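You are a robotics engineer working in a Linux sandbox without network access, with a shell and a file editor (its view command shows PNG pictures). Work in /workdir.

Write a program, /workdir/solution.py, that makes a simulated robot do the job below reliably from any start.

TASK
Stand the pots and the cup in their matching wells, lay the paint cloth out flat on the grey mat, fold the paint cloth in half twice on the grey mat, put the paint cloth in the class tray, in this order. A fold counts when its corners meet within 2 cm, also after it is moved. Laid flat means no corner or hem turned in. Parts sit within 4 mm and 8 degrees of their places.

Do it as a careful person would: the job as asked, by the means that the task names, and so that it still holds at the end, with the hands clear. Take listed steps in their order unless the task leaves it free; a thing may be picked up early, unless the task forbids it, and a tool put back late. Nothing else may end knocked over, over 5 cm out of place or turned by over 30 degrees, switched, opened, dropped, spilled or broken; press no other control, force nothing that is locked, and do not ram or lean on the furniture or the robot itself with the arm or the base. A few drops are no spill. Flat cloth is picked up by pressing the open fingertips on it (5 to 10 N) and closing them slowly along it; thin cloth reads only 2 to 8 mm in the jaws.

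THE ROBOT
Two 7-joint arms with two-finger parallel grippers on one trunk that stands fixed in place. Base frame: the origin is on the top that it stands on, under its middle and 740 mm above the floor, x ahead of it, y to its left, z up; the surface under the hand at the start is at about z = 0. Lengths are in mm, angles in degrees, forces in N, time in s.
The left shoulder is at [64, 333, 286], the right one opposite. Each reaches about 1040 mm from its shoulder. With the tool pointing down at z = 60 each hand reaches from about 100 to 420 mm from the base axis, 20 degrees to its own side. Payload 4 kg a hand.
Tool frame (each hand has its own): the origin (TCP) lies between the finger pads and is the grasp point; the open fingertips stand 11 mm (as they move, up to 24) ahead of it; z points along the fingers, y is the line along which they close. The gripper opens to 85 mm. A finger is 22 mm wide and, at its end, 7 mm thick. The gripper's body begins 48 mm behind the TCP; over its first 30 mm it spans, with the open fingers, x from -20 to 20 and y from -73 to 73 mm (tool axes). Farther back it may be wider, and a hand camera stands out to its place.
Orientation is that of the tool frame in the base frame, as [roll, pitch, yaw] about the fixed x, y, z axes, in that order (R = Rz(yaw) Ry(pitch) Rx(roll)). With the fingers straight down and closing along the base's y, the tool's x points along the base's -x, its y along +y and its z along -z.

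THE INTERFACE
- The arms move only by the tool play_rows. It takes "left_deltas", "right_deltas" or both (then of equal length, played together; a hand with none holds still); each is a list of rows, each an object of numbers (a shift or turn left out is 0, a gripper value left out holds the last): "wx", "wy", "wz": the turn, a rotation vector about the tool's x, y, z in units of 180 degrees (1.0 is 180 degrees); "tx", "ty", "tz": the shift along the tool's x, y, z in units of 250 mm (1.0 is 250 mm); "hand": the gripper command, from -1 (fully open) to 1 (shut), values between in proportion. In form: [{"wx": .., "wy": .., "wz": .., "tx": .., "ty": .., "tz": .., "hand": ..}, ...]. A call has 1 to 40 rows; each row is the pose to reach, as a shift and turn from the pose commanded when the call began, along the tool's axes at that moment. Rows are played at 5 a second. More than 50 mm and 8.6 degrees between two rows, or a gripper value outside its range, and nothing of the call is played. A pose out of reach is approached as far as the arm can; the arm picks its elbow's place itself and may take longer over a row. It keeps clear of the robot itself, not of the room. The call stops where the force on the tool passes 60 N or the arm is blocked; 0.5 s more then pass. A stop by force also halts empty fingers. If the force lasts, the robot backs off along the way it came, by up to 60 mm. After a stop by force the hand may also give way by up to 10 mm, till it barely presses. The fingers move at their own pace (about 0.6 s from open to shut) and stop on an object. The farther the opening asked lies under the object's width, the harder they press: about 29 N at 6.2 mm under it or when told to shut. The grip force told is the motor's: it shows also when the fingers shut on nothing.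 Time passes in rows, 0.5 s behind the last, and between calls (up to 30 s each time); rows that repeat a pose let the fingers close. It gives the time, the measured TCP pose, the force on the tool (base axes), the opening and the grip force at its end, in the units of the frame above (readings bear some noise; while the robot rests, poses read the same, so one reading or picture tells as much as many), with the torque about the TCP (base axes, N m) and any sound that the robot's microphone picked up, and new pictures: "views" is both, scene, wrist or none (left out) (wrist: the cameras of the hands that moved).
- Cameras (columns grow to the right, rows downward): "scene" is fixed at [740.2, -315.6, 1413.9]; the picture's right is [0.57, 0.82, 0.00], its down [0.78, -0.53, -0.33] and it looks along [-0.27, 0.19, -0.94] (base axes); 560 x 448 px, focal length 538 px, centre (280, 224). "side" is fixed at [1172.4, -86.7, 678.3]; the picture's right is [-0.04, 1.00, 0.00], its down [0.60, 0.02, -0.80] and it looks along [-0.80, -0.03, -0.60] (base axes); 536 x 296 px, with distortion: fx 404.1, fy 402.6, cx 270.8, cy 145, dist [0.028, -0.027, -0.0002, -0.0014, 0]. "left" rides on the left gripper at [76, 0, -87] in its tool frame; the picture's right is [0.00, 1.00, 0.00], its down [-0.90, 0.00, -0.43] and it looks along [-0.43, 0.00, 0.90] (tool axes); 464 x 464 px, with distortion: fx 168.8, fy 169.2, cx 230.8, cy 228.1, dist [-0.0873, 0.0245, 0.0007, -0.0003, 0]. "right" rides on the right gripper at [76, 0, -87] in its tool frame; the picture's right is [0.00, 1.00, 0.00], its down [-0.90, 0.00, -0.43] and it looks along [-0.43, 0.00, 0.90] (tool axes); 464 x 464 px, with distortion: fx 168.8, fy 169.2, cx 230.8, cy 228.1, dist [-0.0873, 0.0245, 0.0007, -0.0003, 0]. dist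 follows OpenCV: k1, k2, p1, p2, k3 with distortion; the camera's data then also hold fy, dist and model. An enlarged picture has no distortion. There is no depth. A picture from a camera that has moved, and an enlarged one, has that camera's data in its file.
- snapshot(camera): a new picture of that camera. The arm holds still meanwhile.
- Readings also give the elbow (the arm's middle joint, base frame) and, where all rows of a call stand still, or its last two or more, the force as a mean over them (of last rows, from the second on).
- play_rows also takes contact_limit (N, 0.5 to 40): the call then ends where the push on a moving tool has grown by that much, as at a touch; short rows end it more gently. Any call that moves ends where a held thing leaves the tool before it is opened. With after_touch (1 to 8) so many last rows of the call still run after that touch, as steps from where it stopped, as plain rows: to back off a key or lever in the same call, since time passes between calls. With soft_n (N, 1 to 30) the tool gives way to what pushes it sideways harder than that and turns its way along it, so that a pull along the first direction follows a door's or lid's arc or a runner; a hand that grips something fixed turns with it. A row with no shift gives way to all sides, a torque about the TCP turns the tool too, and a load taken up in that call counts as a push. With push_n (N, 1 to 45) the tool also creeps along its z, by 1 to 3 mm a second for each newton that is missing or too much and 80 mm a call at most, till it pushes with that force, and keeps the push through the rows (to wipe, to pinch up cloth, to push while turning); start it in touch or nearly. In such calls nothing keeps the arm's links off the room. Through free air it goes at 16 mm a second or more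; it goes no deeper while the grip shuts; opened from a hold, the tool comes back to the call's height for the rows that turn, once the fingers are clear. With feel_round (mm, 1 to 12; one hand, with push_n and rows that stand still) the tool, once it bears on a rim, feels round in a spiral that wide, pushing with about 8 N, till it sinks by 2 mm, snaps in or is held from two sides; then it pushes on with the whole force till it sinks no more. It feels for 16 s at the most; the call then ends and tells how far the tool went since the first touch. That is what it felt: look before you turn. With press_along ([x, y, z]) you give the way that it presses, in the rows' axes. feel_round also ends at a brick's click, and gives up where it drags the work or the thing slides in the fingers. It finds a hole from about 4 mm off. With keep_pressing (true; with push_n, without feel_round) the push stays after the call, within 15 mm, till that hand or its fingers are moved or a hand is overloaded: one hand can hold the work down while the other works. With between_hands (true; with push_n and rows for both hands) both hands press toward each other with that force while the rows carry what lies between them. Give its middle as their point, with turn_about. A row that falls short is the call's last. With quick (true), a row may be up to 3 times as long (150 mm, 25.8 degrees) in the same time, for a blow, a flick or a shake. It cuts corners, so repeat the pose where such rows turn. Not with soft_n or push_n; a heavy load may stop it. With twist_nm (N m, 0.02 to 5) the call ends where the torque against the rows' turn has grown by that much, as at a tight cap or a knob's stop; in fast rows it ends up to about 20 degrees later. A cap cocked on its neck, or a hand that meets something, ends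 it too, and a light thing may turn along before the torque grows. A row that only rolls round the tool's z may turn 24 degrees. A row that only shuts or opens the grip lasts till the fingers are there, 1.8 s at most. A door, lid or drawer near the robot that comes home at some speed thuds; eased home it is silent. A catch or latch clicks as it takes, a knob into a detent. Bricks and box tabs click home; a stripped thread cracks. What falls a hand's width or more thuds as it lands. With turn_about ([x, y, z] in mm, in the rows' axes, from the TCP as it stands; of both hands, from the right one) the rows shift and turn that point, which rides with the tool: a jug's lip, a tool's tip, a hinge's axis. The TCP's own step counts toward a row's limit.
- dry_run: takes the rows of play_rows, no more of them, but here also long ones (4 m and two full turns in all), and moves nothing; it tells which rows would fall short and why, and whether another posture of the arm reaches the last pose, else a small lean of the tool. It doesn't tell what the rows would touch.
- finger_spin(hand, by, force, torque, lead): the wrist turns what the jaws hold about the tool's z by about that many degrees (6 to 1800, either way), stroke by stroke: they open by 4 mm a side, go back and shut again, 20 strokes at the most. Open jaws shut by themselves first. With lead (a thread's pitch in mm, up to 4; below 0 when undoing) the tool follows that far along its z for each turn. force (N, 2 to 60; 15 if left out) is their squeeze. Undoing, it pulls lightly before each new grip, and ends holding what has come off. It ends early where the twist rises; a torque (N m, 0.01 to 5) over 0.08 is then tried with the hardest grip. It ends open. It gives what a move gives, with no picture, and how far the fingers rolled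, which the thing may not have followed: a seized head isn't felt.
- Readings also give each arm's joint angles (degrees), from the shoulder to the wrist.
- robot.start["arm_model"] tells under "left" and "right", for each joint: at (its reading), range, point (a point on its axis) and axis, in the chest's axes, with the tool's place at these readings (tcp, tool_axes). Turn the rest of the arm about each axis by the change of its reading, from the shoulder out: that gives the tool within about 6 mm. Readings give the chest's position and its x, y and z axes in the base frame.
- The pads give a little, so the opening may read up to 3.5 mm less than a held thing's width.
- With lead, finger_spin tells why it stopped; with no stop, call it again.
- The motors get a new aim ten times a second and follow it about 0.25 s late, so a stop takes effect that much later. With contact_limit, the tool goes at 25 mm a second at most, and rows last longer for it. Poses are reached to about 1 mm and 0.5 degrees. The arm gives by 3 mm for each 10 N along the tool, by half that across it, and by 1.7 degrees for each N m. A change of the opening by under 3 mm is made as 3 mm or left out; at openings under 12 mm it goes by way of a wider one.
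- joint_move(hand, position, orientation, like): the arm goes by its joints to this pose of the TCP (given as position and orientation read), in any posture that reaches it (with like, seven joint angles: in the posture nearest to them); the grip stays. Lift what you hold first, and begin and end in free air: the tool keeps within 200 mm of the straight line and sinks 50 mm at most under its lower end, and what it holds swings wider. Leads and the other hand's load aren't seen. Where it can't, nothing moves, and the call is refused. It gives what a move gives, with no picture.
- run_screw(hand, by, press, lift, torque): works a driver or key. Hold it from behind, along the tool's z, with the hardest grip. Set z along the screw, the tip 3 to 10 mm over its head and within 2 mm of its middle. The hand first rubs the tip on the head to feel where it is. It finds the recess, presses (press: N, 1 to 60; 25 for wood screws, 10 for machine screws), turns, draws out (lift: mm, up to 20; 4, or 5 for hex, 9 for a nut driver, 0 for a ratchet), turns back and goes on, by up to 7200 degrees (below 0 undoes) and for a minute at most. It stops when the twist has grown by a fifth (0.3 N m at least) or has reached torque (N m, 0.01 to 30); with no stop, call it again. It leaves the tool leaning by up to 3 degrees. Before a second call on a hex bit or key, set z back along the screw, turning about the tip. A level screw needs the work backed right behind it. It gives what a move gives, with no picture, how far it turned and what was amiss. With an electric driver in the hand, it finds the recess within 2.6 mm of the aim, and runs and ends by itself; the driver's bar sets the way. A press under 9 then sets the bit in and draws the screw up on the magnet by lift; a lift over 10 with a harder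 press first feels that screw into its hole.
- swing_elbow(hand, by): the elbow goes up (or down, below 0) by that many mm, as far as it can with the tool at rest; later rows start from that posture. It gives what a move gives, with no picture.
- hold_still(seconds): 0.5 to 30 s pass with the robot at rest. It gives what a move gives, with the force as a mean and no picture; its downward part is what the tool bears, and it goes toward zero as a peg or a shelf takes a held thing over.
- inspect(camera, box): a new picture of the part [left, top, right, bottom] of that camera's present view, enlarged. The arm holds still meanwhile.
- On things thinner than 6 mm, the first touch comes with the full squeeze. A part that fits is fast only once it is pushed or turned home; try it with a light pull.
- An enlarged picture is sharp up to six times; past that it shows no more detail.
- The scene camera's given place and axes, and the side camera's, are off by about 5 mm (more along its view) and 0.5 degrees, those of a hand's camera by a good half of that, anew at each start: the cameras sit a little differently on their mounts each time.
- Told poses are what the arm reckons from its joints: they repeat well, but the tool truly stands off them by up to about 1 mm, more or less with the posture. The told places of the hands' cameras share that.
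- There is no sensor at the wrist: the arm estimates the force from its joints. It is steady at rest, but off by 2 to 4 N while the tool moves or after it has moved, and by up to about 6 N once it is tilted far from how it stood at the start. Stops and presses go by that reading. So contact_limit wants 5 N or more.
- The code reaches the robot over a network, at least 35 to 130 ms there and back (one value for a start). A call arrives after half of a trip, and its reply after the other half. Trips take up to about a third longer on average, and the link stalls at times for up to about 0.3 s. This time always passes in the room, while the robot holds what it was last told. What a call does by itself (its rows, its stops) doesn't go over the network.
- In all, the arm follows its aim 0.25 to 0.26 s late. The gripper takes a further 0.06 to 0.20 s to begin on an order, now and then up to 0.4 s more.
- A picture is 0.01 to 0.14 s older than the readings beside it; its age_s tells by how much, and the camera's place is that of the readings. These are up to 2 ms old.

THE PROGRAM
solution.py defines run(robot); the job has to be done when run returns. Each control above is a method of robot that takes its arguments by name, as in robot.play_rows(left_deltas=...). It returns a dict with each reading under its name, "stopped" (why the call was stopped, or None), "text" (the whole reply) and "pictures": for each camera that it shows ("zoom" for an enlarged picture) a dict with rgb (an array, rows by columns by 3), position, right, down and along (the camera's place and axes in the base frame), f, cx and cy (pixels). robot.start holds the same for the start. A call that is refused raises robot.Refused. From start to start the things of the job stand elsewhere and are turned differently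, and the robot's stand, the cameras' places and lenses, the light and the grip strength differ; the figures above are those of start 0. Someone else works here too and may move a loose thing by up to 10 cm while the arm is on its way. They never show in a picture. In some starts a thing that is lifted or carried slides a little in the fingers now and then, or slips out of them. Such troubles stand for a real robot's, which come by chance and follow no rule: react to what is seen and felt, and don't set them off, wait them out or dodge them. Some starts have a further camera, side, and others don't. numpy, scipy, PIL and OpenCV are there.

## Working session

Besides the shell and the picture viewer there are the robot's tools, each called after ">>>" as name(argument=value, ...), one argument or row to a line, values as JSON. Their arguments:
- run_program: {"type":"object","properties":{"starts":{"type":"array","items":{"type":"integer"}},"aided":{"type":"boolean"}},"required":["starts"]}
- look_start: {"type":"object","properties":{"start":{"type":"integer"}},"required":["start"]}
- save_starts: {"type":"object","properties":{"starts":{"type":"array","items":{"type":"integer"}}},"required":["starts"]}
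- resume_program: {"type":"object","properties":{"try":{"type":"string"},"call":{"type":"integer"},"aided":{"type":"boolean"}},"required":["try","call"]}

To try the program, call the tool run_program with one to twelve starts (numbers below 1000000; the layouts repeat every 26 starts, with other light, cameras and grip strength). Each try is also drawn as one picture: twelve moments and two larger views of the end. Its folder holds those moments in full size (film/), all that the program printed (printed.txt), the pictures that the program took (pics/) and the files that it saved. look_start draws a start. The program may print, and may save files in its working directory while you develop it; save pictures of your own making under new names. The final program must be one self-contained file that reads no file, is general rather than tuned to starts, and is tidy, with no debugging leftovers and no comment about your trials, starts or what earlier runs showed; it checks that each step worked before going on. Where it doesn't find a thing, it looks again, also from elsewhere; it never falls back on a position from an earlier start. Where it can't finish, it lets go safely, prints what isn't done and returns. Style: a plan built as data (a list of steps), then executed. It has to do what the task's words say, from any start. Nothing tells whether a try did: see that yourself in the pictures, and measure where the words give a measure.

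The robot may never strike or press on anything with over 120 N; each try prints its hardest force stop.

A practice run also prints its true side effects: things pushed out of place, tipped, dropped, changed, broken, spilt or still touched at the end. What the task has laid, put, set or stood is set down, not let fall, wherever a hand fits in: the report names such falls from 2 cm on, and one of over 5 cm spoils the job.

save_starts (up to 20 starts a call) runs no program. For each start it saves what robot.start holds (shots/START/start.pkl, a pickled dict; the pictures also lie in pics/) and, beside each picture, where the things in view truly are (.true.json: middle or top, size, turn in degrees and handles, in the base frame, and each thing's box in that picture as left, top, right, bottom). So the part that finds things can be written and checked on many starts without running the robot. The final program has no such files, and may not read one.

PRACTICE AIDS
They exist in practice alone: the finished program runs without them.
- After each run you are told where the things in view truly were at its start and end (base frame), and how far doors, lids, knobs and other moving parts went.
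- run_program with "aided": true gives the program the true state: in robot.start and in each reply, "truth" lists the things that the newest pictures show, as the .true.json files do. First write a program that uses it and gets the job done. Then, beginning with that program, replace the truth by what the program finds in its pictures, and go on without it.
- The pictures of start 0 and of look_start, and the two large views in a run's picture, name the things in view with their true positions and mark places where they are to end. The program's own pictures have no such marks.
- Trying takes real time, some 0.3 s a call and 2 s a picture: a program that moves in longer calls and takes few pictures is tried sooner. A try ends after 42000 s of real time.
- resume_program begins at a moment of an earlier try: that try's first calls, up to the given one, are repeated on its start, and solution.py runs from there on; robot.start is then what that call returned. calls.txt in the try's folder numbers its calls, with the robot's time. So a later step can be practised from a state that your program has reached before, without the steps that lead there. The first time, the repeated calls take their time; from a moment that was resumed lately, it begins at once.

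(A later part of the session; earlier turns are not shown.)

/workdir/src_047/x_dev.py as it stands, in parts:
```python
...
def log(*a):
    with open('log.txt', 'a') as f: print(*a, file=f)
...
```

```bash
cd /workdir && grep -v '^     \.\|^   dry\|^       !' runs/048_start220/log.txt | head -70 | cut -c1-220; ls runs/048_start220 | head -30; cat t39.py | head -60
```

```text
survey red pot [ 464. -109.] 0.93 [466.0, -110.0, 22.0]
survey cup [ 617. -112.] 1.06 [630.0, -115.0, 30.0]
survey white pot [ 404. -142.] 0.96 [406.0, -148.0, 22.0]
survey yellow pot [ 185. -262.] 0.93 [183.0, -264.0, 22.0]
survey blue pot [ 98. -55.] 0.94 [95.0, -57.0, 22.0]
survey black pot [ 179. -115.] 0.88 [175.0, -114.0, 22.0]
tray [ 496.08 -309.94] 0.33 ['black', 'blue', 'red', 'yellow', 'white'] [ 0.9  -0.39 -3.27  0.1   0.07  0.05] 0.22688388184829478
DONE find the tray and its wells 20.4
  try right 270 0 0 13 Goal(point=array([ 406.62139758, -403.85902307,   52.        ]), yaw=270.33118415368034, slope=0, in_well=True) 0.3
  sight cup 0.96 [ 630.6 -112.8   30. ] 1.02 [630.0, -115.0, 30.0]
  over goal [ 406.6 -403.9   52. ] [472.0, -353.0, 28.0]
  DROPPED
survey red pot [ 464. -109.] 0.93 [466.0, -110.0, 22.0]
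survey cup [ 509. -331.] 0.9 [520.0, -343.0, 28.0]
survey white pot [ 404. -145.] 0.97 [406.0, -148.0, 22.0]
survey yellow pot [ 185. -265.] 0.93 [183.0, -264.0, 22.0]
survey blue pot [ 98. -58.] 0.94 [95.0, -57.0, 22.0]
survey black pot [ 176. -115.] 0.89 [175.0, -114.0, 22.0]
  tray check 5 [[-0.3, -0.2], [-0.2, -0.2]]
  seated? cup [-3.7  0.1] 0.37 0.0 [520.0, -343.0, 28.0]
  examine cup 3 Lie(centre=array([ 520.52055084, -340.61073423,   27.9426197 ]), axis=array([-0.17370623,  0.98141098, -0.08160041]), score=0.9995213880616949) [520.0, -343.0, 28.0]
  try right 280 -24 -95 13 Goal(point=array([523.82523372,  80.22652804,  30.        ]), yaw=281.49089556674335, slope=0, in_well=False) 113.9
  over goal [523.8  80.2  30. ] [523.0, 81.0, 45.0]
  examine cup 3 Lie(centre=array([522.36284244,  84.20635628,  28.6513661 ]), axis=array([2.40273269e-02, 3.20508777e-04, 9.99711251e-01]), score=1.016446283995838) [522.0, 82.0, 30.0]
  try right 90 0 0 13 Goal(point=array([ 406.62139758, -403.85902307,   52.        ]), yaw=90.33118415368035, slope=0, in_well=True) 0.9
  over goal [ 406.6 -403.9   52. ] [545.0, -101.0, 22.0]
  DROPPED
survey red pot [ 467. -112.] 0.93 [466.0, -110.0, 22.0]
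survey cup [539. -97.] 0.85 [546.0, -101.0, 22.0]
survey white pot [ 404. -145.] 0.91 [406.0, -148.0, 22.0]
survey yellow pot [ 182. -265.] 0.9 [183.0, -264.0, 22.0]
survey blue pot [ 98. -55.] 0.95 [95.0, -57.0, 22.0]
survey black pot [ 176. -112.] 0.93 [175.0, -114.0, 22.0]
  tray check 5 [[-0.4, -0.5], [-0.4, -0.5]]
  seated? cup [-4.6 -2.9] 0.4 0.0 [546.0, -101.0, 22.0]
  examine cup 3 Lie(centre=array([ 319.45822024, -450.87868787,  -20.56271246]), axis=array([ 0.0559078 , -0.11867476,  0.99135797]), score=0.3989017757169147) [546.0, -101.0, 22.0]
survey red pot [ 467. -109.] 0.92 [466.0, -110.0, 22.0]
survey cup [539. -76.] 1.02 [546.0, -101.0, 22.0]
survey white pot [ 404. -145.] 0.89 [406.0, -148.0, 22.0]
survey yellow pot [ 188. -265.] 1.01 [183.0, -264.0, 22.0]
survey blue pot [ 98. -55.] 0.94 [95.0, -57.0, 22.0]
survey black pot [ 179. -112.] 0.9 [175.0, -114.0, 22.0]
  examine cup 3 Lie(centre=array([546.84170843, -98.79789909,  22.47684124]), axis=array([0.06614047, 0.99770623, 0.01441214]), score=0.9079266518712167) [546.0, -101.0, 22.0]
  try right 266 -24 -89 13 Goal(point=array([5.24287651e+02, 2.27864488e-01, 3.00000000e+01]), yaw=275.4226082543535, slope=0, in_well=False) 115.9
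  over goal [5.243e+02 2.000e-01 3.000e+01] [524.0, 1.0, 45.0]
  examine cup 3 Lie(centre=array([524.56182229,   2.20227618,  28.91024312]), axis=array([0.03267942, 0.00924818, 0.9994231 ]), score=1.0397379038188754) [525.0, 0.0, 30.0]
  try right 90 0 0 13 Goal(point=array([ 406.62139758, -403.85902307,   52.        ]), yaw=90.33118415368035, slope=0, in_well=True) 0.9
  over goal [ 406.6 -403.9   52. ] [405.0, -405.0, 60.0]
  dots [0.64 0.54]
  insert height 10.8
  felt 0.3
  tray check 4 [[1.0, -0.2], [0.6, -0.2]]
  seated? cup [ 1.  -0.2] 0.95 1.0 [407.0, -407.0, 36.0]
STOOD cup 216.3
DONE stand the cup in its well 216.3
  try right 90 8 0 13 Goal(point=array([ 405.36380946, -362.50080879,   36.        ]), yaw=90.47181652012078, slope=0, in_well=True) 9.8
  sight black pot 0.97 [ 175.8 -113.    22. ] 1.27 [175.0, -114.0, 22.0]
  over goal [ 405.4 -362.5   36. ] [406.0, -363.0, 75.0]
  dots [0.49]
  insert height 2.03
  tray check 4 [[-0.5, -0.0], [0.9, -0.0]]
  seated? black pot [2.5 0.3] 1.13 1.0 [405.0, -364.0, 28.0]
STOOD black pot 236.6
DONE stand the black pot in its well 236.6
  try right 120 4 0 13 Goal(point=array([ 404.92298455, -324.29273259,   36.        ]), yaw=89.94189209238975, slope=0, in_well=True) 8.4
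  sight blue pot 0.99 [ 95.7 -55.1  22. ] 1.12 [95.0, -57.0, 22.0]
  over goal [ 404.9 -324.3   36. ] [405.0, -326.0, 53.0]
  dots [1.37 0.47]
  insert height 1.83
  tray check 5 [[-0.3, -0.3], [-0.2, -0.3]]
calls.txt
film
film.png
log.txt
pics
printed.txt
sight01.png
sight02.png
sight03.png
sight04.png
sight05.png
sight06.png
sight07.png
sight08.png
sight09.png
sight10.png
sight11.png
sight12.png
sight13.png
sight14.png
sight15.png
sight16.png
sight17.png
sight18.png
sight19.png
sight20.png
sight21.png
sight22.png
sight23.png
sight24.png
import sys, os, numpy as np
sys.path.insert(0,'/workdir'); import solution as S; from fake import Fake
os.makedirs('/tmp/rp',exist_ok=True); os.chdir('/tmp/rp'); S.log=lambda *a: None; S.peek=lambda *a: None; S.Rig.gap=lambda s,h: 3.0
for mx,my,tall in [(360,20,0),(360,220,1),(410,20,1),(410,220,0),(360,120,0),(410,120,1)]:
    f=Fake(6,S)
    for h,p in (('right',(460,-100,330)),('left',(400,540,330))): f.yaw[h]=150; f._set(h,np.array(p),S.Pose(p,150).axes)
    f.start=dict(f.st); g=S.Rig(f); g.C=np.zeros((4,3)); P=S.PotWork(g); P.tray=S.Tray((mx+85,my-482),0,[]); P.stood=set(S.VESSELS); P.tray.paints=[p.paint for p in S.POTS]; P.check_tray=lambda: None
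    W=S.ClothWork(g,P); W.note_tray(); W.mat=S.Mat(np.array([mx,my]),mx+250,mx+290); m=W.middle; far=mx+222; orig=W.hands.scoop
    def scoop(plan,inward):
        l=g.pose('left'); r=plan.poses['right']; print('   room',round(S.room_between(l,r)),round(S.room_between(l,r.shifted(S.at(inward*21,0)))),round(S.room_between(l,r.shifted(45*S.UP))),S.arms_room(l,r),'left',round(l.yaw),l.lean.round(),S.tip_of(l).round(),'right',round(r.yaw),r.lean.round()); orig(plan,inward)
    W.hands.scoop=scoop
    rect=lambda c,a,b: c+np.array([[-a,b],[-a,-b],[a,-b],[a,b]])/2
    try:
        W.quad=np.roll(rect(np.array([far-195,m]),391,272),1,0) if tall else rect(np.array([far-136,m]),272,391)
        W.fold_once(); W.quad=rect(W.place,136,391); W.fold_twice(); W.withdraw(); q=rect(np.zeros(2),200,136); a=np.radians(float(sys.argv[1])); q=W.quad=W.place+q@np.array([[np.cos(a),np.sin(a)],[-np.sin(a),np.cos(a)]])
        W.put_in_tray(); print(mx,my,'ok',W.hands.tip('right').round(),round(g.pose('right').yaw),f.st['t'])
    except S.Mishap as e: print(mx,my,'FAIL',e)
```

```bash
cd /workdir && cat > t41.py <<'E'
import re,glob,sys,numpy as np
# pinch stats: depth vs gap
rows=[]
for f in sorted(glob.glob('runs/04[678]_start*/log.txt')):
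    on=False
    for l in open(f):
        if l.startswith(('DONE find the grey','AGAIN','SETBACK')): on=True
        if l.startswith('FLAT'): on=False
        if on and l.startswith('PINCH'):
            for h,g,F,d in re.findall(r"'(\w+)': \(([\d.]+), (-?\d+), (?:np.float64\()?(-?[\d.]+)",l): rows.append((float(g),float(F),float(d)))
R=np.array(rows); print(len(R))
for lo,hi in ((0,1.01),(1.01,2),(2,3),(3,4),(4,5),(5,6),(6,11)):
    s=R[(R[:,2]>=lo)&(R[:,2]<hi)]
    if len(s): print(lo,hi,len(s),'gap pct',np.percentile(s[:,0],[10,25,50,75,90]).round(1),'miss',(s[:,0]<0.4).sum(),'F',np.percentile(s[:,1],[10,50,90]))
E
python3 t41.py; grep -h "  plan" runs/048_start222/log.txt | head -12 | cut -c1-330
```

```text
434
0 1.01 100 gap pct [2.4 2.7 3.7 6.  8.6] miss 0 F [ 6.   8.  12.1]
1.01 2 93 gap pct [2.4 2.7 3.2 4.1 6.8] miss 1 F [5. 7. 9.]
2 3 114 gap pct [2.4 2.8 3.3 4.4 6.4] miss 0 F [6. 7. 9.]
3 4 94 gap pct [2.5 2.9 3.6 4.8 8.1] miss 0 F [6. 7. 8.]
4 5 30 gap pct [2.4 2.8 3.4 4.8 4.9] miss 0 F [6.  7.  8.1]
5 6 3 gap pct [2.9 3.4 4.4 4.4 4.4] miss 0 F [ 7.4  9.  11.4]
  plan 12 78 69 (Corner(xy=array([ 271.1015995 , -177.31325031]), course=np.float64(-62.08621718887338), side=-1, score=0.7506971955299377, tip=1.0), array([-1.0000000e+00,  1.2246468e-16])) {'left': (118, [-0.0, 0.0])}
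  plan 12 94 44 ({'right': Corner(xy=array([604.18805537,  55.07507564]), course=np.float64(-156.52665381055357), side=-1, score=0.990938663482666, tip=1.0)}, 'long or diagonal') {'right': (203, [-0.0, -0.0])}
  plan 6 21 11 ({'left': Corner(xy=array([341.0153675 , 278.29896923]), course=np.float64(-64.81662981300491), side=1, score=0.9814341068267822, tip=1.0)}, 'long or diagonal') {'left': (115, [-0.0, 0.0])}
  plan 6 170 161 ({'left': Corner(xy=array([309.92213707, 388.29616241]), course=np.float64(-89.65444277967276), side=1, score=0.9997785687446594, tip=1.0), 'right': Corner(xy=array([311.17637933,  -6.1128901 ]), course=np.float64(89.96558997711384), side=-1, score=1.0, tip=1.0)}, 'long') {'left': (90, [-0.0, 0.0]), 'right': (27
  plan 4 10 0 None {'left': (89, [0.0, 0.0]), 'right': (89, [0.0, 0.0])}
  plan 2 164 18 None {'right': (180, [-18.0, 0.0]), 'left': (180, [18.0, -0.0])}
  plan 10 16 2 None {'right': (94, [-0.0, 0.0])}
  plan 272 230 211 (Corner(xy=array([ 426.20467371, -266.65438999]), course=0, side=0, score=0.0, tip=1.0), array([-0.98480775,  0.17364818])) {'left': (90, [0.0, 6.0])}
  plan 6 153 128 ({'right': Corner(xy=array([538.79204667, 106.9375491 ]), course=np.float64(169.06435281310718), side=1, score=0.7547098398208618, tip=1.0)}, 'long or diagonal') {'right': (349, [0.0, -0.0])}
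  plan 32 44 7 (Corner(xy=array([400.4552953 ,  37.37682143]), course=np.float64(80.10287988830248), side=1, score=0.7547098398208618, tip=1.0), array([-0.93969262, -0.34202014])) {}
  plan 6 43 36 ({'left': Corner(xy=array([588.49418305, 184.46053703]), course=np.float64(172.37237898436535), side=1, score=0.9969907402992249, tip=1.0)}, 'long or diagonal') {'left': (172, [-0.0, 0.0])}
  plan 72 20 11 (Corner(xy=array([353.00920201, 285.78635942]), course=np.float64(-55.67172387418685), side=1, score=0.9952157139778137, tip=1.0), array([-1.0000000e+00,  1.2246468e-16])) {'left': (124, [-0.0, 0.0])}
```

```bash
cd /workdir && sed -n 1,75p runs/048_start220/log.txt | cut -c1-200; cat runs/048_start220/printed.txt | head; grep -l DROPPED runs/0[34]*/log.txt
```

```text
     . t=4.9 R15 l:[399.9,540.2,329.8] F[0,-2,-2] g85.2 q[13,18,61,90,-16,82,79] r:[399.8,-253.5,313.3] F[2,-2,2] g85.2 q[22,6,10,99,-1,75,-101] right left
     . t=7.1 R23 l:[400.1,539.9,329.7] F[0,0,0] g85.2 q[13,18,61,89,-15,82,79] r:[240.9,-71.8,313.5] F[1,-1,2] g85.2 q[43,2,-12,103,0,75,-105] right left
survey red pot [ 464. -109.] 0.93 [466.0, -110.0, 22.0]
survey cup [ 617. -112.] 1.06 [630.0, -115.0, 30.0]
survey white pot [ 404. -142.] 0.96 [406.0, -148.0, 22.0]
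survey yellow pot [ 185. -262.] 0.93 [183.0, -264.0, 22.0]
survey blue pot [ 98. -55.] 0.94 [95.0, -57.0, 22.0]
survey black pot [ 179. -115.] 0.88 [175.0, -114.0, 22.0]
     . t=11.9 R39 r:[430.0,-207.7,173.1] F[0,0,2] g85.2 q[22,20,6,109,-2,50,-105] right
     . t=13.2 R43 r:[428.9,-207.4,102.9] F[1,-1,2] g85.2 q[22,28,5,114,-4,39,-104] right
     . t=16.8 R54 r:[352.6,-276.6,103.4] F[1,0,2] g85.2 q[-2,20,-15,130,10,31,-26] right
     . t=20.4 R64 r:[414.2,-359.4,113.5] F[0,0,1] g85.2 q[-33,28,-38,119,27,41,58] right
tray [ 496.08 -309.94] 0.33 ['black', 'blue', 'red', 'yellow', 'white'] [ 0.9  -0.39 -3.27  0.1   0.07  0.05] 0.22688388184829478
DONE find the tray and its wells 20.4
  try right 270 0 0 13 Goal(point=array([ 406.62139758, -403.85902307,   52.        ]), yaw=270.33118415368034, slope=0, in_well=True) 0.3
   dry: every row is in reach
     . t=23.8 R74 r:[615.8,-111.4,108.8] F[0,0,2] g61.2 q[6,54,-34,67,29,68,51] right
  sight cup 0.96 [ 630.6 -112.8   30. ] 1.02 [630.0, -115.0, 30.0]
     . t=24.6 R77 r:[631.7,-112.9,92.0] F[0,-1,2] g61.2 q[6,56,-33,64,30,67,52] 
     . t=26.6 R83 r:[630.3,-113.4,57.9] F[0,1,4] g61.2 q[6,59,-32,66,31,63,51] 
     . t=27.6 R87 r:[630.9,-112.6,59.3] F[1,0,3] g44.4 q[6,59,-32,66,31,63,50] 
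     . t=30.9 R100 r:[407.1,-404.2,90.7] F[1,0,2] g40.0 q[-41,32,-39,121,33,38,70] right
       ! stopped in row 15 (right hand): the held thing left the tool; the commanded pose is now the measured one
  over goal [ 406.6 -403.9   52. ] [472.0, -353.0, 28.0]
  DROPPED
     . t=32.7 R105 r:[407.3,-404.5,150.9] F[2,0,1] g54.7 q[-46,25,-46,116,25,48,77] 
     . t=38.7 R123 l:[400.2,539.7,329.8] F[-1,0,0] g85.2 q[13,18,61,89,-15,82,79] r:[399.6,-254.7,313.0] F[0,-2,1] g84.8 q[-6,7,-21,99,2,75,-105] right left
     . t=40.9 R129 l:[399.3,540.7,329.7] F[0,0,0] g85.2 q[12,17,61,90,-16,82,79] r:[240.7,-71.1,313.9] F[1,0,2] g84.8 q[16,4,-41,102,3,75,-108] right left
survey red pot [ 464. -109.] 0.93 [466.0, -110.0, 22.0]
survey cup [ 509. -331.] 0.9 [520.0, -343.0, 28.0]
survey white pot [ 404. -145.] 0.97 [406.0, -148.0, 22.0]
survey yellow pot [ 185. -265.] 0.93 [183.0, -264.0, 22.0]
survey blue pot [ 98. -58.] 0.94 [95.0, -57.0, 22.0]
survey black pot [ 176. -115.] 0.89 [175.0, -114.0, 22.0]
     . t=45.8 R141 r:[482.7,-268.6,111.1] F[1,0,2] g84.8 q[-7,32,-21,106,15,45,-112] right
  tray check 5 [[-0.3, -0.2], [-0.2, -0.2]]
  seated? cup [-3.7  0.1] 0.37 0.0 [520.0, -343.0, 28.0]
   dry: every row is in reach
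     . t=47.6 R149 r:[509.1,-331.0,110.6] F[2,0,2] g84.8 q[-16,35,-24,101,19,48,-96] right
   dry: every row is in reach
     . t=51.9 R158 r:[508.3,-331.2,110.2] F[2,0,3] g84.8 q[-34,45,-54,101,43,57,2] right
   dry: every row is in reach
     . t=56.4 R169 r:[509.7,-330.3,109.7] F[1,0,3] g84.8 q[-41,61,-79,101,63,75,106] right
  examine cup 3 Lie(centre=array([ 520.52055084, -340.61073423,   27.9426197 ]), axis=array([-0.17370623,  0.98141098, -0.08160041]), score=0.9995213880616949) [520.0, -343.0, 28.0]
  try right 280 -24 -95 13 Goal(point=array([523.82523372,  80.22652804,  30.        ]), yaw=281.49089556674335, slope=0, in_well=False) 113.9
   dry: every row is in reach
     . t=62.2 R186 r:[519.1,-334.9,71.6] F[-1,-1,3] g60.9 q[-17,54,-54,103,70,74,31] 
     . t=64.2 R190 r:[519.9,-335.9,40.1] F[0,-1,3] g60.9 q[-17,58,-53,104,74,72,28] 
     . t=65.2 R193 r:[520.0,-335.9,40.3] F[0,-1,3] g42.8 q[-17,58,-53,104,74,72,28] 
     . t=71.7 R221 r:[526.0,68.6,51.0] F[-1,-2,1] g42.8 q[-22,110,-93,82,48,46,70] right
  over goal [523.8  80.2  30. ] [523.0, 81.0, 45.0]
     . t=73.4 R226 r:[525.5,68.4,37.6] F[-1,0,3] g42.8 q[-22,111,-92,82,48,45,71] 
       ! stopped in row 5 (right hand): the force on the tool changed by as much as was asked; the commanded pose now lies on the row's line, as far along as the tool got
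     . t=74.6 R230 r:[525.7,68.2,37.5] F[-1,0,2] g42.8 q[-22,111,-92,82,48,45,71] 
       ! stopped in row 2 (right hand): the force on the tool changed by as much as was asked; the commanded pose now lies on the row's line, as far along as the tool got
     . t=75.8 R235 r:[525.7,68.2,37.2] F[0,-1,1] g42.8 q[-22,111,-92,82,48,45,71] 
       ! stopped in row 2 (right hand): the force on the tool changed by as much as was asked; the commanded pose now lies on the row's line, as far along as the tool got
     . t=77.1 R240 r:[525.7,68.2,37.0] F[-1,-2,1] g42.8 q[-22,111,-92,82,48,45,72] 
       ! stopped in row 2 (right hand): the force on the tool changed by as much as was asked; the commanded pose now lies on the row's line, as far along as the tool got
     . t=79.0 R245 r:[524.9,68.7,97.5] F[-1,0,0] g54.7 q[-22,105,-93,85,45,44,66] 
   dry: every row is in reach
     . t=81.8 R252 r:[524.5,80.2,109.9] F[0,-1,3] g85.2 q[19,66,-62,60,55,81,30] right
   dry: every row is in reach
     . t=86.0 R262 r:[523.7,80.1,109.5] F[1,1,3] g85.2 q[25,58,-41,61,36,72,-81] right
   dry: every row is in reach
     . t=90.3 R272 r:[516.7,67.5,108.8] F[0,0,3] g85.2 q[32,45,-14,79,9,48,-166] right
  examine cup 3 Lie(centre=array([522.36284244,  84.20635628,  28.6513661 ]), axis=array([2.40273269e-02, 3.20508777e-04, 9.99711251e-01]), score=1.016446283995838) [522.0, 82.0, 30.0]
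  try right 90 0 0 13 Goal(point=array([ 406.62139758, -403.85902307,   52.        ]), yaw=90.33118415368035, slope=0, in_well=True) 0.9
   dry: every row is in reach
     . t=94.8 R287 r:[522.5,84.5,90.3] F[1,-1,1] g61.2 q[35,54,-14,62,12,64,-139] 
     . t=96.7 R293 r:[522.4,83.8,57.3] F[1,0,3] g61.2 q[36,57,-13,63,13,61,-140] 
     . t=98.2 R298 r:[522.8,84.2,57.7] F[1,0,2] g44.4 q[36,56,-13,64,13,61,-139] 
     . t=101.3 R309 r:[512.2,-247.0,89.4] F[1,0,2] g39.6 q[-1,37,-17,101,14,44,-112] right
       ! stopped in row 13 (right hand): the held thing left the tool; the commanded pose is now the measured one
  over goal [ 406.6 -403.9   52. ] [545.0, -101.0, 22.0]
Stopped: time. Not done: lay the cloth flat on the mat; fold the cloth once; fold the cloth a second time; put the cloth in the tray; see that the pots and the cup still stand in their wells
runs/037_start17/log.txt
runs/037_start8/log.txt
runs/046_start114/log.txt
runs/046_start115/log.txt
runs/047_start132/log.txt
runs/047_start154/log.txt
runs/048_start219/log.txt
runs/048_start220/log.txt
```

```bash
cd /workdir && cat src/d_pots.py
```

```text
CAMERA_ON_TOOL = np.array([76.0, 0.0, -87.0])
PARK = {"left": Pose((400, 540, 330), 150), "right": Pose((460, -470, 330), 110)}
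REST = Pose((420, -250, 250), 180)
ROBOT_POSTS = np.array([(0, 0, 48, 50), (52, -11, 15, 105), (52, 11, 15, 105), (25, 0, 28, 105), (-10, 0, 28, 200),
                        (-50, 0, 32, 400), (-100, 0, 50, 900), (60, -330, 58, 340), (60, 330, 58, 340)], float)
SURVEY_LOOKS = [[((400, -330), 90), ((290, -130), 130)],
                [((520, -150), 90), ((360, -430), 60), ((230, -30), 170)],
                [((560, -400), 120), ((400, 50), 120), ((300, -200), 200)]]
TILTS = (0, -4, 4, *range(-56, -7, 8), *range(8, 57, 8))


def other(hand):
    return HANDS[hand == "left"]


def look_pose(hand, target, height, yaw):
    """The pose in which the hand's camera stands straight over a place."""
    pose = Pose((0, 0, 0), yaw)
    return wound(hand, pose.but(p=at(target, height) - pose.axes @ CAMERA_ON_TOOL))


def tool_pose(hand, point, yaw, tilt, depth):
    """The pose with a point this far ahead of the TCP, tilted about the line along which the jaws close."""
    pose = Pose((0, 0, 0), yaw, tilt * along(yaw))
    return wound(hand, pose.but(p=point - depth * pose.axes[:, 2]))


@functools.lru_cache
def hand_balls(gap):
    """Balls (x, y, z, radius in the tool frame) that cover the open hand and the wrist."""
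    balls = [(0, 0, -68, 21), (76, 0, -87, 25), (40, 0, -100, 25), (0, 0, -112, 38), (0, 0, -145, 46),
             (0, 0, -190, 50), (60, 0, -170, 35), (0, 0, -250, 50), (0, 0, -310, 60)]
    for side in (-1, 1):
        balls += [(x, side * (gap / 2 + 3.5), z, 4) for x in (-8, 0, 8) for z in (20, 12)]
        balls += [(0, side * (gap / 2 + 6), -2, 12), (0, side * (gap / 2 + 16), -32, 18)]
        balls += [(0, side * y, -68, 21) for y in (25, 48)]
    return np.array(balls, float)


def clearance(pose, gap, posts):
    """The least room between the hand and upright posts (x, y, radius, top)."""
    balls = hand_balls(gap)
    centres = pose.p + balls[:, :3] @ pose.axes.T
    beside = np.hypot(centres[:, :1] - posts[:, 0], centres[:, 1:2] - posts[:, 1]) - posts[:, 2]
    above = centres[:, 2:] - posts[:, 3]
    distance = np.where((beside > 0) | (above > 0), np.hypot(np.maximum(beside, 0), np.maximum(above, 0)),
                        np.maximum(beside, above))
    return float((distance - balls[:, 3:]).min(initial=1000.0))


def cloth_posts(views):
    """Upright posts that fill the heap of cloth."""
    grid = Grid(*TABLE, 4.0)
    seen = [view.sample(view.clear, grid.points()) for view in views]
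    tops = np.zeros(grid.x.shape)
    for z in (5, 20, 35):
        cloth = [view.sample(np.maximum(view.paints["beige"], view.paints["red"]), grid.points(z)) for view in views]
        likely = np.min([1 - shown * (1 - share) for shown, share in zip(seen, cloth)], axis=0) * np.max(seen, axis=0)
        labels, _ = ndimage.label(ndimage.binary_opening(cv2.blur(likely, (3, 3)) > 0.4, np.ones((3, 3))))
        tops[labels == 1 + np.argmax(np.bincount(labels.ravel(), minlength=2)[1:])] = z + 10
    tops = np.maximum(tops, np.minimum(80, 8 * ndimage.distance_transform_edt(tops > 0)))
    keep = (tops > 0) & (np.indices(tops.shape) % 2 == 0).all(axis=0)
    return np.column_stack([grid.x[keep], grid.y[keep], np.full(keep.sum(), 7.0), tops[keep]])


class Hold:
    """How a vessel sits in a hand: at which of its heights, how far ahead of the TCP, and at what tilt."""

    def __init__(self, hand, vessel, lie, yaw, tilt, slope, depth):
        self.hand, self.vessel, self.tilt, self.slope, self.depth = hand, vessel, tilt, slope, depth
        self.level = vessel.height / 2 if slope else vessel.height - 14
        self.hang = math.hypot(vessel.height / 2, vessel.rim) if slope else self.level
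        self.width = 2 * float(np.interp((self.level + 11) / vessel.height, *vessel.profile))
        self.open = round(2 * vessel.rim + 16)
        self.point = lie.centre + (self.level - vessel.height / 2) * lie.axis
        self.grasp = tool_pose(hand, self.point, yaw, tilt, depth)

    def pose(self, point, yaw, slope):
        """The hand's pose that has the held point there, with the vessel at that slope."""
        return tool_pose(self.hand, point, yaw, self.tilt - self.slope + slope, self.depth)


Goal = collections.namedtuple("Goal", "point yaw slope in_well")


class PotWork:
    """Stands the pots and the cup in their wells."""

    def __init__(self, rig):
        self.rig = rig
        self.tray = None
        self.lies = {}
        self.stood = set()
        self.upset = set()
        self.ruled_out = collections.defaultdict(list)
        self.cloth = np.zeros((0, 4))

    def way_to(self, hand, pose):
        """A way for the hand that stays above everything on the table."""
        here = self.rig.pose(hand)
        if norm((pose.p - here.p)[:2]) < 15 and abs(pose.yaw - here.yaw) < 15:
            return [pose]
        lifted = here.but(z=max(here.p[2], 115))
        return [lifted] + swing(hand, lifted, pose.but(z=max(pose.p[2], 115))) + [pose]

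    def look(self, hand, pose, gap=None):
        self.rig.move({hand: self.way_to(hand, pose)}, gap=gap, rest=1, views="wrist")
        return self.rig.view(hand)

    def park(self, hand):
        if norm(self.rig.pose(hand).p - PARK[hand].p) > 30:
            self.rig.move({hand: self.way_to(hand, PARK[hand])})

    def barred(self, vessel):
        """Circles in which the vessel isn't looked for from afar."""
        wells = [(*self.tray.well(v), 36) for v in VESSELS if v is vessel or vessel not in self.upset]
        heap = [post[:3] for post in self.cloth if post[3] > 40 and vessel not in self.upset]
        return wells + heap + [post[:3] for post in ROBOT_POSTS] + self.ruled_out[vessel]

    def survey(self, looks):
        """Looks over the table from above and notes where the vessels and the cloth are."""
        rig, views = self.rig, []
        for target, yaw in looks:
            here = {hand: rig.pose(hand) for hand in HANDS}
            goal = {"right": look_pose("right", target, 400, yaw), "left": PARK["left"]}
            rig.move({hand: [here[hand].but(z=max(here[hand].p[2], 150)), goal[hand]] for hand in HANDS},
                     gap=FULL_GAP, rest=1, views="wrist")
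            views.append(rig.view("right"))
        self.cloth = cloth_posts(views)
        self.tray = self.tray or find_tray(views)
        for vessel in (set(VESSELS) - self.stood) if self.tray else ():
            place, sure = find_vessel(views, vessel, Grid(*TABLE, 3.0), self.barred(vessel))
            log("survey", vessel.name, place, round(sure, 2), true_xy(rig, vessel))  #D
            if sure > 0.35:
                self.lies[vessel] = Lie(at(place, vessel.height / 2), UP, 0.0)

    def look_at_tray(self, yaw, height, target=Tray.DOTS[2]):
        view = self.look("right", look_pose("right", self.tray.place(target), height, yaw))
        dots = find_dots(view, self.tray, 10)
        moved = find_tray([view], self.tray.paints) if len(dots) < 3 else None
        if moved and (not dots or len(find_dots(view, moved, 10)) > len(dots)):
            self.tray, dots = moved, find_dots(view, moved, 10)
        return view, dots

    def find_wells(self):
        """Finds the tray; its marks, seen closely from several sides, also tell how the camera sits."""
        for looks in SURVEY_LOOKS:
            self.survey(looks)
            sightings = []
            for yaw, height in ((90, 260), (90, 190), (175, 190), (260, 200)) if self.tray else ():
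                view, dots = self.look_at_tray(yaw, height)
                if len(dots) >= 3:
                    sightings.append((view, dots))
                    self.tray = fit_tray(self.tray, sightings[-1:], False)[0]
            if len(sightings) >= 2:
                tray, mount, miss = fit_tray(self.tray, sightings, True)
                log("tray", tray.centre.round(2), round(tray.yaw, 2), tray.paints, mount.round(2), miss)  #D
                if miss < 2:
                    self.tray, self.rig.mount["right"] = tray, mount
                    return
            self.tray = None
        raise Trouble("the tray's wells weren't found")

    def check_tray(self, vessel=POTS[2]):
        """Looks where the tray is now; returns that view, which shows the vessel's well from the side."""
        yaw = self.tray.yaw + (90 if self.rig.pose("right").yaw < 180 else 270)
        target = (-13.0, (Tray.DOTS[2, 1] + self.tray.local(self.tray.well(vessel))[1]) / 2)
        for height in (200, 380, 200):
            view, dots = self.look_at_tray(yaw, height, target)
            if len(dots) >= 3 and height < 300:
                tray = fit_tray(self.tray, [(view, dots)], False)[0]
                log("  tray check", len(dots), (tray.dots() - self.tray.dots())[[0, 4], :2].round(1).tolist())  #D
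                if np.abs(tray.dots() - self.tray.dots()).max() > 0.8:
                    self.tray = tray
                break
        return view

    def tray_stays(self):
        """Whether the marks that show past the held vessel are still where they were."""
        view = self.rig.view("right")
        misses = [norm(pixel - view.pixels(self.tray.dots()[k])) for k, pixel in find_dots(view, self.tray, 10).items()]
        log("  dots", np.round(misses, 2))  #D
        return bool(misses) and np.median(misses) < 2.5

    def posts(self, but):
        """The table, the tray and the other vessels."""
        posts = [(300, 0, 2000, 0), (*self.tray.place(Tray.BAY), 135, Tray.FLOOR)]
        posts += [(*self.tray.place((u, v)), 15, Tray.TOP) for u in (-106, -90, -74) for v in np.linspace(-109, 109, 15)]
        walls = [(117, v) for v in range(-120, 121, 6)] + [(u, v) for u in range(-60, 120, 6) for v in (-120, 120)]
        posts += [(*self.tray.place(uv), 4, Tray.TOP) for uv in walls]
        for vessel, lie in self.lies.items():
            radius = vessel.rim + 1 + norm(lie.axis[:2]) * vessel.height / 3
            posts += [(*lie.centre[:2], radius, lie.centre[2] + vessel.height / 2)] * (vessel is not but)
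        posts += [(*self.tray.well(v), v.rim + 1, v.height + Tray.FLOOR) for v in self.stood - {but}]
        return np.array(posts, float)

    def holds(self, hand, vessel, lie):
        """The ways to grip the vessel that leave room for the hand, each with its cost."""
        slope = math.degrees(math.acos(np.clip(lie.axis[2], -1, 1)))
        turns = [(heading(lie.axis), slope), (heading(lie.axis) + 180, -slope)]
        if abs(lie.axis[2]) > 0.98:
            turns = [(yaw, end) for yaw in range(0, 360, 10) for end in ((0,) if slope < 90 else (180, -180))]
        posts, here, found = self.posts(vessel), self.rig.pose(hand), []
        near = self.cloth[np.linalg.norm(self.cloth[:, :2] - lie.centre[:2], axis=1) < vessel.rim + 45, :2]
        best_depth = 21 if len(near) and len(turns) > 2 else 13
        for (yaw, slope), tilt, depth in itertools.product(turns, TILTS, (13, 17, 21, 24)[:4 if len(turns) == 2 else 3]):
            hold = Hold(hand, vessel, lie, yaw, tilt, slope, depth)
            spare = posture(hand, hold.grasp)[1]
            if spare < 2 or depth == 17 and not slope:
                continue
            room, own, soft = (clearance(hold.grasp, hold.open, some) for some in (posts, ROBOT_POSTS, self.cloth))
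            fingers = hold.point[:2] + np.outer((-1, 1), hold.open / 2 * along(yaw + 90))
            on_cloth = (np.linalg.norm(near[:, None] - fingers, axis=2) < 20).sum()
            if room > 1.5 and own > -14:
                found.append((2.0 * max(14 - room, 0) * (not slope) + 1.5 * max(20 - own, 0) + 3.0 * max(8 - soft, 0)
                              + 0.5 * abs(tilt) + 0.08 * max(18 - spare, 0) ** 2 + 3.0 * abs(depth - best_depth)
                              + 3.0 * on_cloth + 0.03 * abs(hold.grasp.yaw - here.yaw), hold))
        return sorted(found, key=lambda option: option[0])

    def best_goal(self, hold, wells=True):
        """Where to take a held vessel, with the cost: its well, else upright on the mat, else lying there."""
        vessel, posts, options = hold.vessel, self.posts(hold.vessel), []
        if wells and hold.hand == "right" and not hold.slope:
            point = at(self.tray.well(vessel), Tray.FLOOR + hold.level)
            options += [(0, Goal(point, self.tray.yaw + turn, 0, True)) for turn in (90, 270)]
        for spot in (self.tray.place((u, v)) for v in (310, 390) for u in (-60, -150, 30)):
            if all(norm(lie.centre[:2] - spot) > 90 for v, lie in self.lies.items() if v is not vessel):
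                bearing = heading(spot - SHOULDER[hold.hand][:2])
                options += [(100, Goal(at(spot, hold.level), bearing + turn, 0, False)) for turn in range(30, 331, 30)]
                options += [(200, Goal(at(spot, vessel.rim), bearing + turn, math.copysign(90, hold.slope), False))
                            for turn in (90, 270) if hold.slope]
        ranked = sorted(((cost + 0.05 * abs(hold.pose(*goal[:3]).yaw - hold.grasp.yaw), goal) for cost, goal in options
                         if abs(hold.tilt - hold.slope + goal.slope) < 73), key=lambda option: option[0])
        for cost, goal in ranked:
            poses = [hold.pose(goal.point, goal.yaw, slope) for slope in (goal.slope, hold.slope)]
            if (min(posture(hold.hand, pose)[1] for pose in poses) > (6 if goal.in_well else 14)
                    and clearance(poses[0], round(hold.width + 10), posts) > 1):
                return cost, goal
        return math.inf, None

    def carry_way(self, hold, start, goal):
        """The way of a held vessel to over its goal, just clear of what stands between."""
        hand, options = hold.hand, []
        posts = np.vstack([self.posts(hold.vessel), self.cloth])
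        over = hold.pose(goal.point, goal.yaw, hold.slope)
        round_the_heap = hold.pose(at(self.tray.place((-80, 160)), 0), goal.yaw, hold.slope)
        for stops in ([start, over], [start, round_the_heap, over])[:1 + goal.in_well]:
            way = [start] + [pose for a, b in zip(stops, stops[1:]) for pose in swing(hand, a, b)]
            poses = [a.toward(b, share) for a, b in zip(way, way[1:]) for share in np.linspace(0, 1, 6)]
            line = np.array([pose.p + hold.depth * pose.axes[:, 2] for pose in poses])[:, :2]
            gaps = np.linalg.norm(line[:, None] - posts[:, :2], axis=2) - posts[:, 2] - hold.vessel.rim
            close = gaps.min(axis=0) < np.clip(np.minimum(gaps[0], gaps[-1]) - 4, 2, 20)
            z = posts[close, 3].max() + 10 + hold.hang - hold.depth * start.axes[2, 2]
            z = max(z, hold.grasp.p[2] + 12)
            while z < 200 and min(clearance(pose.but(z=z), round(hold.width), posts) for pose in poses[::2]) < 7:
                z += 10
            options.append((z + 0.15 * np.linalg.norm(np.diff(line, axis=0), axis=1).sum(), [p.but(z=z) for p in way]))
        way = min(options, key=lambda option: option[0])[1]
        if goal.slope != hold.slope:
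            high = at(goal.point, hold.hang + 10)
            way += [hold.pose(high, goal.yaw, slope) for slope in np.linspace(hold.slope, goal.slope, 5)]
        return way

    def plan(self, hand, vessel, lie):
        """A hold and a goal for which the robot finds the whole way in reach, or None."""
        holds, refused = self.holds(hand, vessel, lie), []
        while holds and len(refused) < 12:
            options = []
            for cost, hold in holds:
                if options and cost > min(option[0] for option in options):
                    break
                more, goal = self.best_goal(hold)
                options.append((cost + more, hold, goal))
            _, hold, goal = min(options, key=lambda option: option[0])
            if goal is None:
                break
            log("  try", hand, round(hold.grasp.yaw), hold.tilt, round(hold.slope), hold.depth, goal, round(_, 1))  #D
            way = self.way_to(hand, hold.grasp.shifted(50 * UP)) + [hold.grasp]
            if self.rig.reachable({hand: way + self.carry_way(hold, hold.grasp, goal) + [hold.pose(*goal[:3])]}):
                return hold, goal
            refused.append(hold)
            if len(refused) != 2 or not self.rig.reset_elbow(hand, PARK[hand] if hand == "left" else REST):
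                holds = [(cost, h) for cost, h in holds
                         if abs(h.grasp.yaw - hold.grasp.yaw) > 25 or abs(h.tilt - hold.tilt) > 10]
        return None

    def sight(self, hold, lie):
        """Hovers over a standing vessel and tells where the hand's camera sees it, or None."""
        vessel = hold.vessel
        view = self.look(hold.hand, hold.grasp.but(z=vessel.height + 50), hold.open)
        place, sure = find_vessel([view], vessel, Grid.around(lie.centre, 170, 2.0), self.barred(vessel))
        seen = fit_vessel([view], vessel, at(place, vessel.height / 2), UP, (5, 0, 0))
        log("  sight", vessel.name, round(sure, 2), seen.centre.round(1), round(seen.score, 2), true_xy(self.rig, vessel))  #D
        return seen if sure > 0.4 and seen.score > (0.75 if norm(seen.centre - lie.centre) < 30 else 0.5) else None

    def examine(self, vessel, near):
        """Looks at a vessel closely from three sides; returns how it lies, or None."""
        hand, views = "right", []
        posts, target = np.vstack([self.posts(vessel), self.cloth, ROBOT_POSTS]), at(near, 25)
        poses = [tool_pose(hand, target, yaw, tilt, depth) for yaw in range(0, 360, 20)
                 for tilt in range(-40, 41, 10) for depth in (85, 130)]
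        poses = [pose for pose in poses if posture(hand, pose)[1] > 10 and clearance(pose, FULL_GAP, posts) > 20]
        for _ in range(9):
            def merit(pose):
                camera = pose.p + pose.axes @ CAMERA_ON_TOOL - target
                apart = min((norm(unit(camera) - unit(view.position - target)) for view in views), default=0.0)
                return (min(apart, 0.7) + 0.5 * min(unit(camera)[2], 0.85) - norm(camera) / 400
                        - norm(pose.lean) / 300 - abs(pose.yaw - self.rig.pose(hand).yaw) / 1200)

            if len(views) == 3 or not poses:
                break
            pose = max(poses, key=merit)
            poses = [p for p in poses if abs(p.yaw - pose.yaw) > 25 or norm(p.lean - pose.lean) > 15]
            if self.rig.reachable({hand: self.way_to(hand, pose)}):
                views.append(self.look(hand, pose, FULL_GAP))
        lie = fit_any_lie(views, vessel, near) if len(views) > 1 else None
        log("  examine", vessel.name, len(views), lie, true_xy(self.rig, vessel))  #D
        return lie if lie and lie.score > 0.72 else None

    def lower(self, hand, pose):
        """Goes down to a pose or to the first touch; returns how high above the pose that was."""
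        for _ in range(4):
            before = self.rig.now[hand + "_ft_force"][2]
            stopped = self.rig.move({hand: pose}, speed=25, contact_limit=8)
            if not stopped or self.rig.now[hand + "_ft_force"][2] > min(before + 3, 4):
                break
        return self.rig.pose(hand).p[2] - pose.p[2]

    def grip(self, hold):
        """Closes the hand on the vessel; tells whether it holds it."""
        rig, hand = self.rig, hold.hand
        rig.move({hand: self.way_to(hand, hold.grasp.shifted(32 * UP))}, gap=hold.open)
        if self.lower(hand, hold.grasp) < 4:
            rig.move({hand: hold.grasp}, gap=hold.width - hold.vessel.squeeze, rest=1)
            if self.holding(hold) and rig.gap(hand) < 2 * hold.vessel.rim + 3:
                return True
        self.let_go(hold)
        return False

    def holding(self, hold):
        return self.rig.gap(hold.hand) > hold.width - hold.vessel.squeeze + 1.8

    def let_go(self, hold):
        here = self.rig.pose(hold.hand)
        gap = 2 * hold.vessel.rim + 10
        self.rig.play({hold.hand: [(here, gap)] * 2 + [(here.shifted(k * 15 * UP), gap) for k in (1, 2, 4)]})

    def insert(self, hold, goal):
        """Lowers the held vessel into its well; tells whether it went in."""
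        rig, hand = self.rig, hold.hand
        if not self.tray_stays():
            self.check_tray(hold.vessel)
            goal = goal._replace(point=at(self.tray.well(hold.vessel), goal.point[2]),
                                 yaw=goal.yaw + wrap(2 * (self.tray.yaw + 90 - goal.yaw)) / 2)
            rig.move({hand: self.way_to(hand, hold.pose(*goal[:3]).shifted(60 * UP))})
        floor = hold.pose(*goal[:3]).shifted(-2 * UP)
        height = self.lower(hand, floor)
        log("  insert height", round(height, 2))  #D
        if 7 < height < 32 and self.holding(hold):
            down = [float(v) for v in rig.pose(hand).axes.T @ -UP]
            rig.move({hand: rig.pose(hand)}, rest=1, push_n=10, feel_round=4, press_along=down)
            log("  felt", round(rig.pose(hand).p[2] - floor.p[2], 1))  #D
            return rig.pose(hand).p[2] - floor.p[2] < max(9, height - 10)
        return height <= 7

    def carry(self, hold, goal):
        """Takes the held vessel to its goal; returns the place at which it was set down, or None."""
        rig, hand = self.rig, hold.hand
        while goal:
            rig.move({hand: self.carry_way(hold, rig.pose(hand), goal)}, speed=170, rest=1, views="wrist")
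            log("  over goal", goal.point.round(1), true_xy(rig, hold.vessel))  #D
            if not self.holding(hold):
                break
            if not goal.in_well:
                self.lower(hand, hold.pose(*goal[:3]).shifted(-4 * UP))
            elif not self.insert(hold, goal) and self.holding(hold):
                log("  insert failed")  #D
                rig.move({hand: rig.pose(hand).shifted(20 * UP)})
                goal = self.best_goal(hold, wells=False)[1]
                continue
            held = self.holding(hold)
            self.let_go(hold)
            return goal.point if held else None
        log("  DROPPED")  #D
        self.let_go(hold)
        return None

    def is_seated(self, vessel, view):
        """Whether the view shows the vessel upright in its well."""
        shown = vessel._replace(height=vessel.height + Tray.FLOOR - Tray.TOP, foot=vessel.foot + 1.2)
        centre = at(self.tray.well(vessel), Tray.TOP + shown.height / 2)
        lie = fit_vessel([view], shown, centre, UP, (3, 0, 0))
        log("  seated?", vessel.name, (lie.centre - centre)[:2].round(1), round(lie.score, 2), round(stands_out(view, self.tray, vessel), 2), true_xy(self.rig, vessel))  #D
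        return lie.score > 0.6 and norm(lie.centre - centre) < 4 and stands_out(view, self.tray, vessel) > 0.3

    def in_well(self, vessel, lie):
        seat = at(self.tray.well(vessel), Tray.FLOOR + vessel.height / 2)
        return norm(lie.centre - seat) < 4 and lie.axis[2] > math.cos(math.radians(7))

    def restand(self):
        """Looks at the wells once more, and stands again what is no longer in its own."""
        view = self.check_tray(POTS[0])
        self.stood = {vessel for vessel in VESSELS if self.is_seated(vessel, view)}
        for vessel in VESSELS:
            if vessel not in self.stood:
                self.lies[vessel] = Lie(at(self.tray.well(vessel), vessel.height / 2), UP, 0.0)
                self.stand(vessel)

    def locate(self, vessel, searches):
        """Searches for a vessel whose place isn't known; at last it may be at its own well."""
        self.survey(SURVEY_LOOKS[searches % len(SURVEY_LOOKS)])
        if vessel in self.upset and (vessel not in self.lies or searches % 2):
            self.lies[vessel] = Lie(at(self.tray.well(vessel), vessel.height / 2), UP, 0.0)

    def stand(self, vessel):
        searches = misses = 0
        for _ in range(24):
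            overtime()  #D
            if vessel not in self.lies:
                self.locate(vessel, searches)
                searches += 1
                continue
            lie = noted = self.lies.pop(vessel)
            if vessel in self.upset:
                at_tray = norm(noted.centre[:2] - self.tray.centre) < 200
                seated = at_tray and self.is_seated(vessel, self.check_tray(vessel))
                lie = None if seated else self.examine(vessel, noted.centre)
                if seated or lie and lie.score > 0.85 and self.in_well(vessel, lie):
                    self.stood.add(vessel)
                    log("STOOD", vessel.name, self.rig.now["t"])  #D
                    return
                if lie is None:
                    self.ruled_out[vessel].append((*noted.centre[:2], 25))
                    continue
            plan = self.plan("right", vessel, lie)
            if plan is None:
                self.park("right")
                plan = self.plan("left", vessel, lie)
            if plan is None:
                self.ruled_out[vessel].append((*lie.centre[:2], 25))
                continue
            hold, goal = plan
            if vessel not in self.upset:
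                lie = self.sight(hold, noted)
                if lie is None or norm(lie.centre - noted.centre) > 15:
                    self.lies[vessel] = lie or noted
                    self.upset |= {vessel} if lie is None else set()
                    self.park("left")
                    continue
                hold = Hold(hold.hand, vessel, lie, hold.grasp.yaw, hold.tilt, 0, hold.depth)
            if self.grip(hold):
                place = self.carry(hold, goal)
            else:
                misses += 1
                place = hold.point if misses % 2 else None
            self.park("left")
            self.ruled_out[vessel].clear()
            self.upset.add(vessel)
            if place is not None:
                self.lies[vessel] = Lie(at(place, vessel.height / 2), UP, 0.0)
        raise Trouble("the %s isn't in its well" % vessel.name)
```

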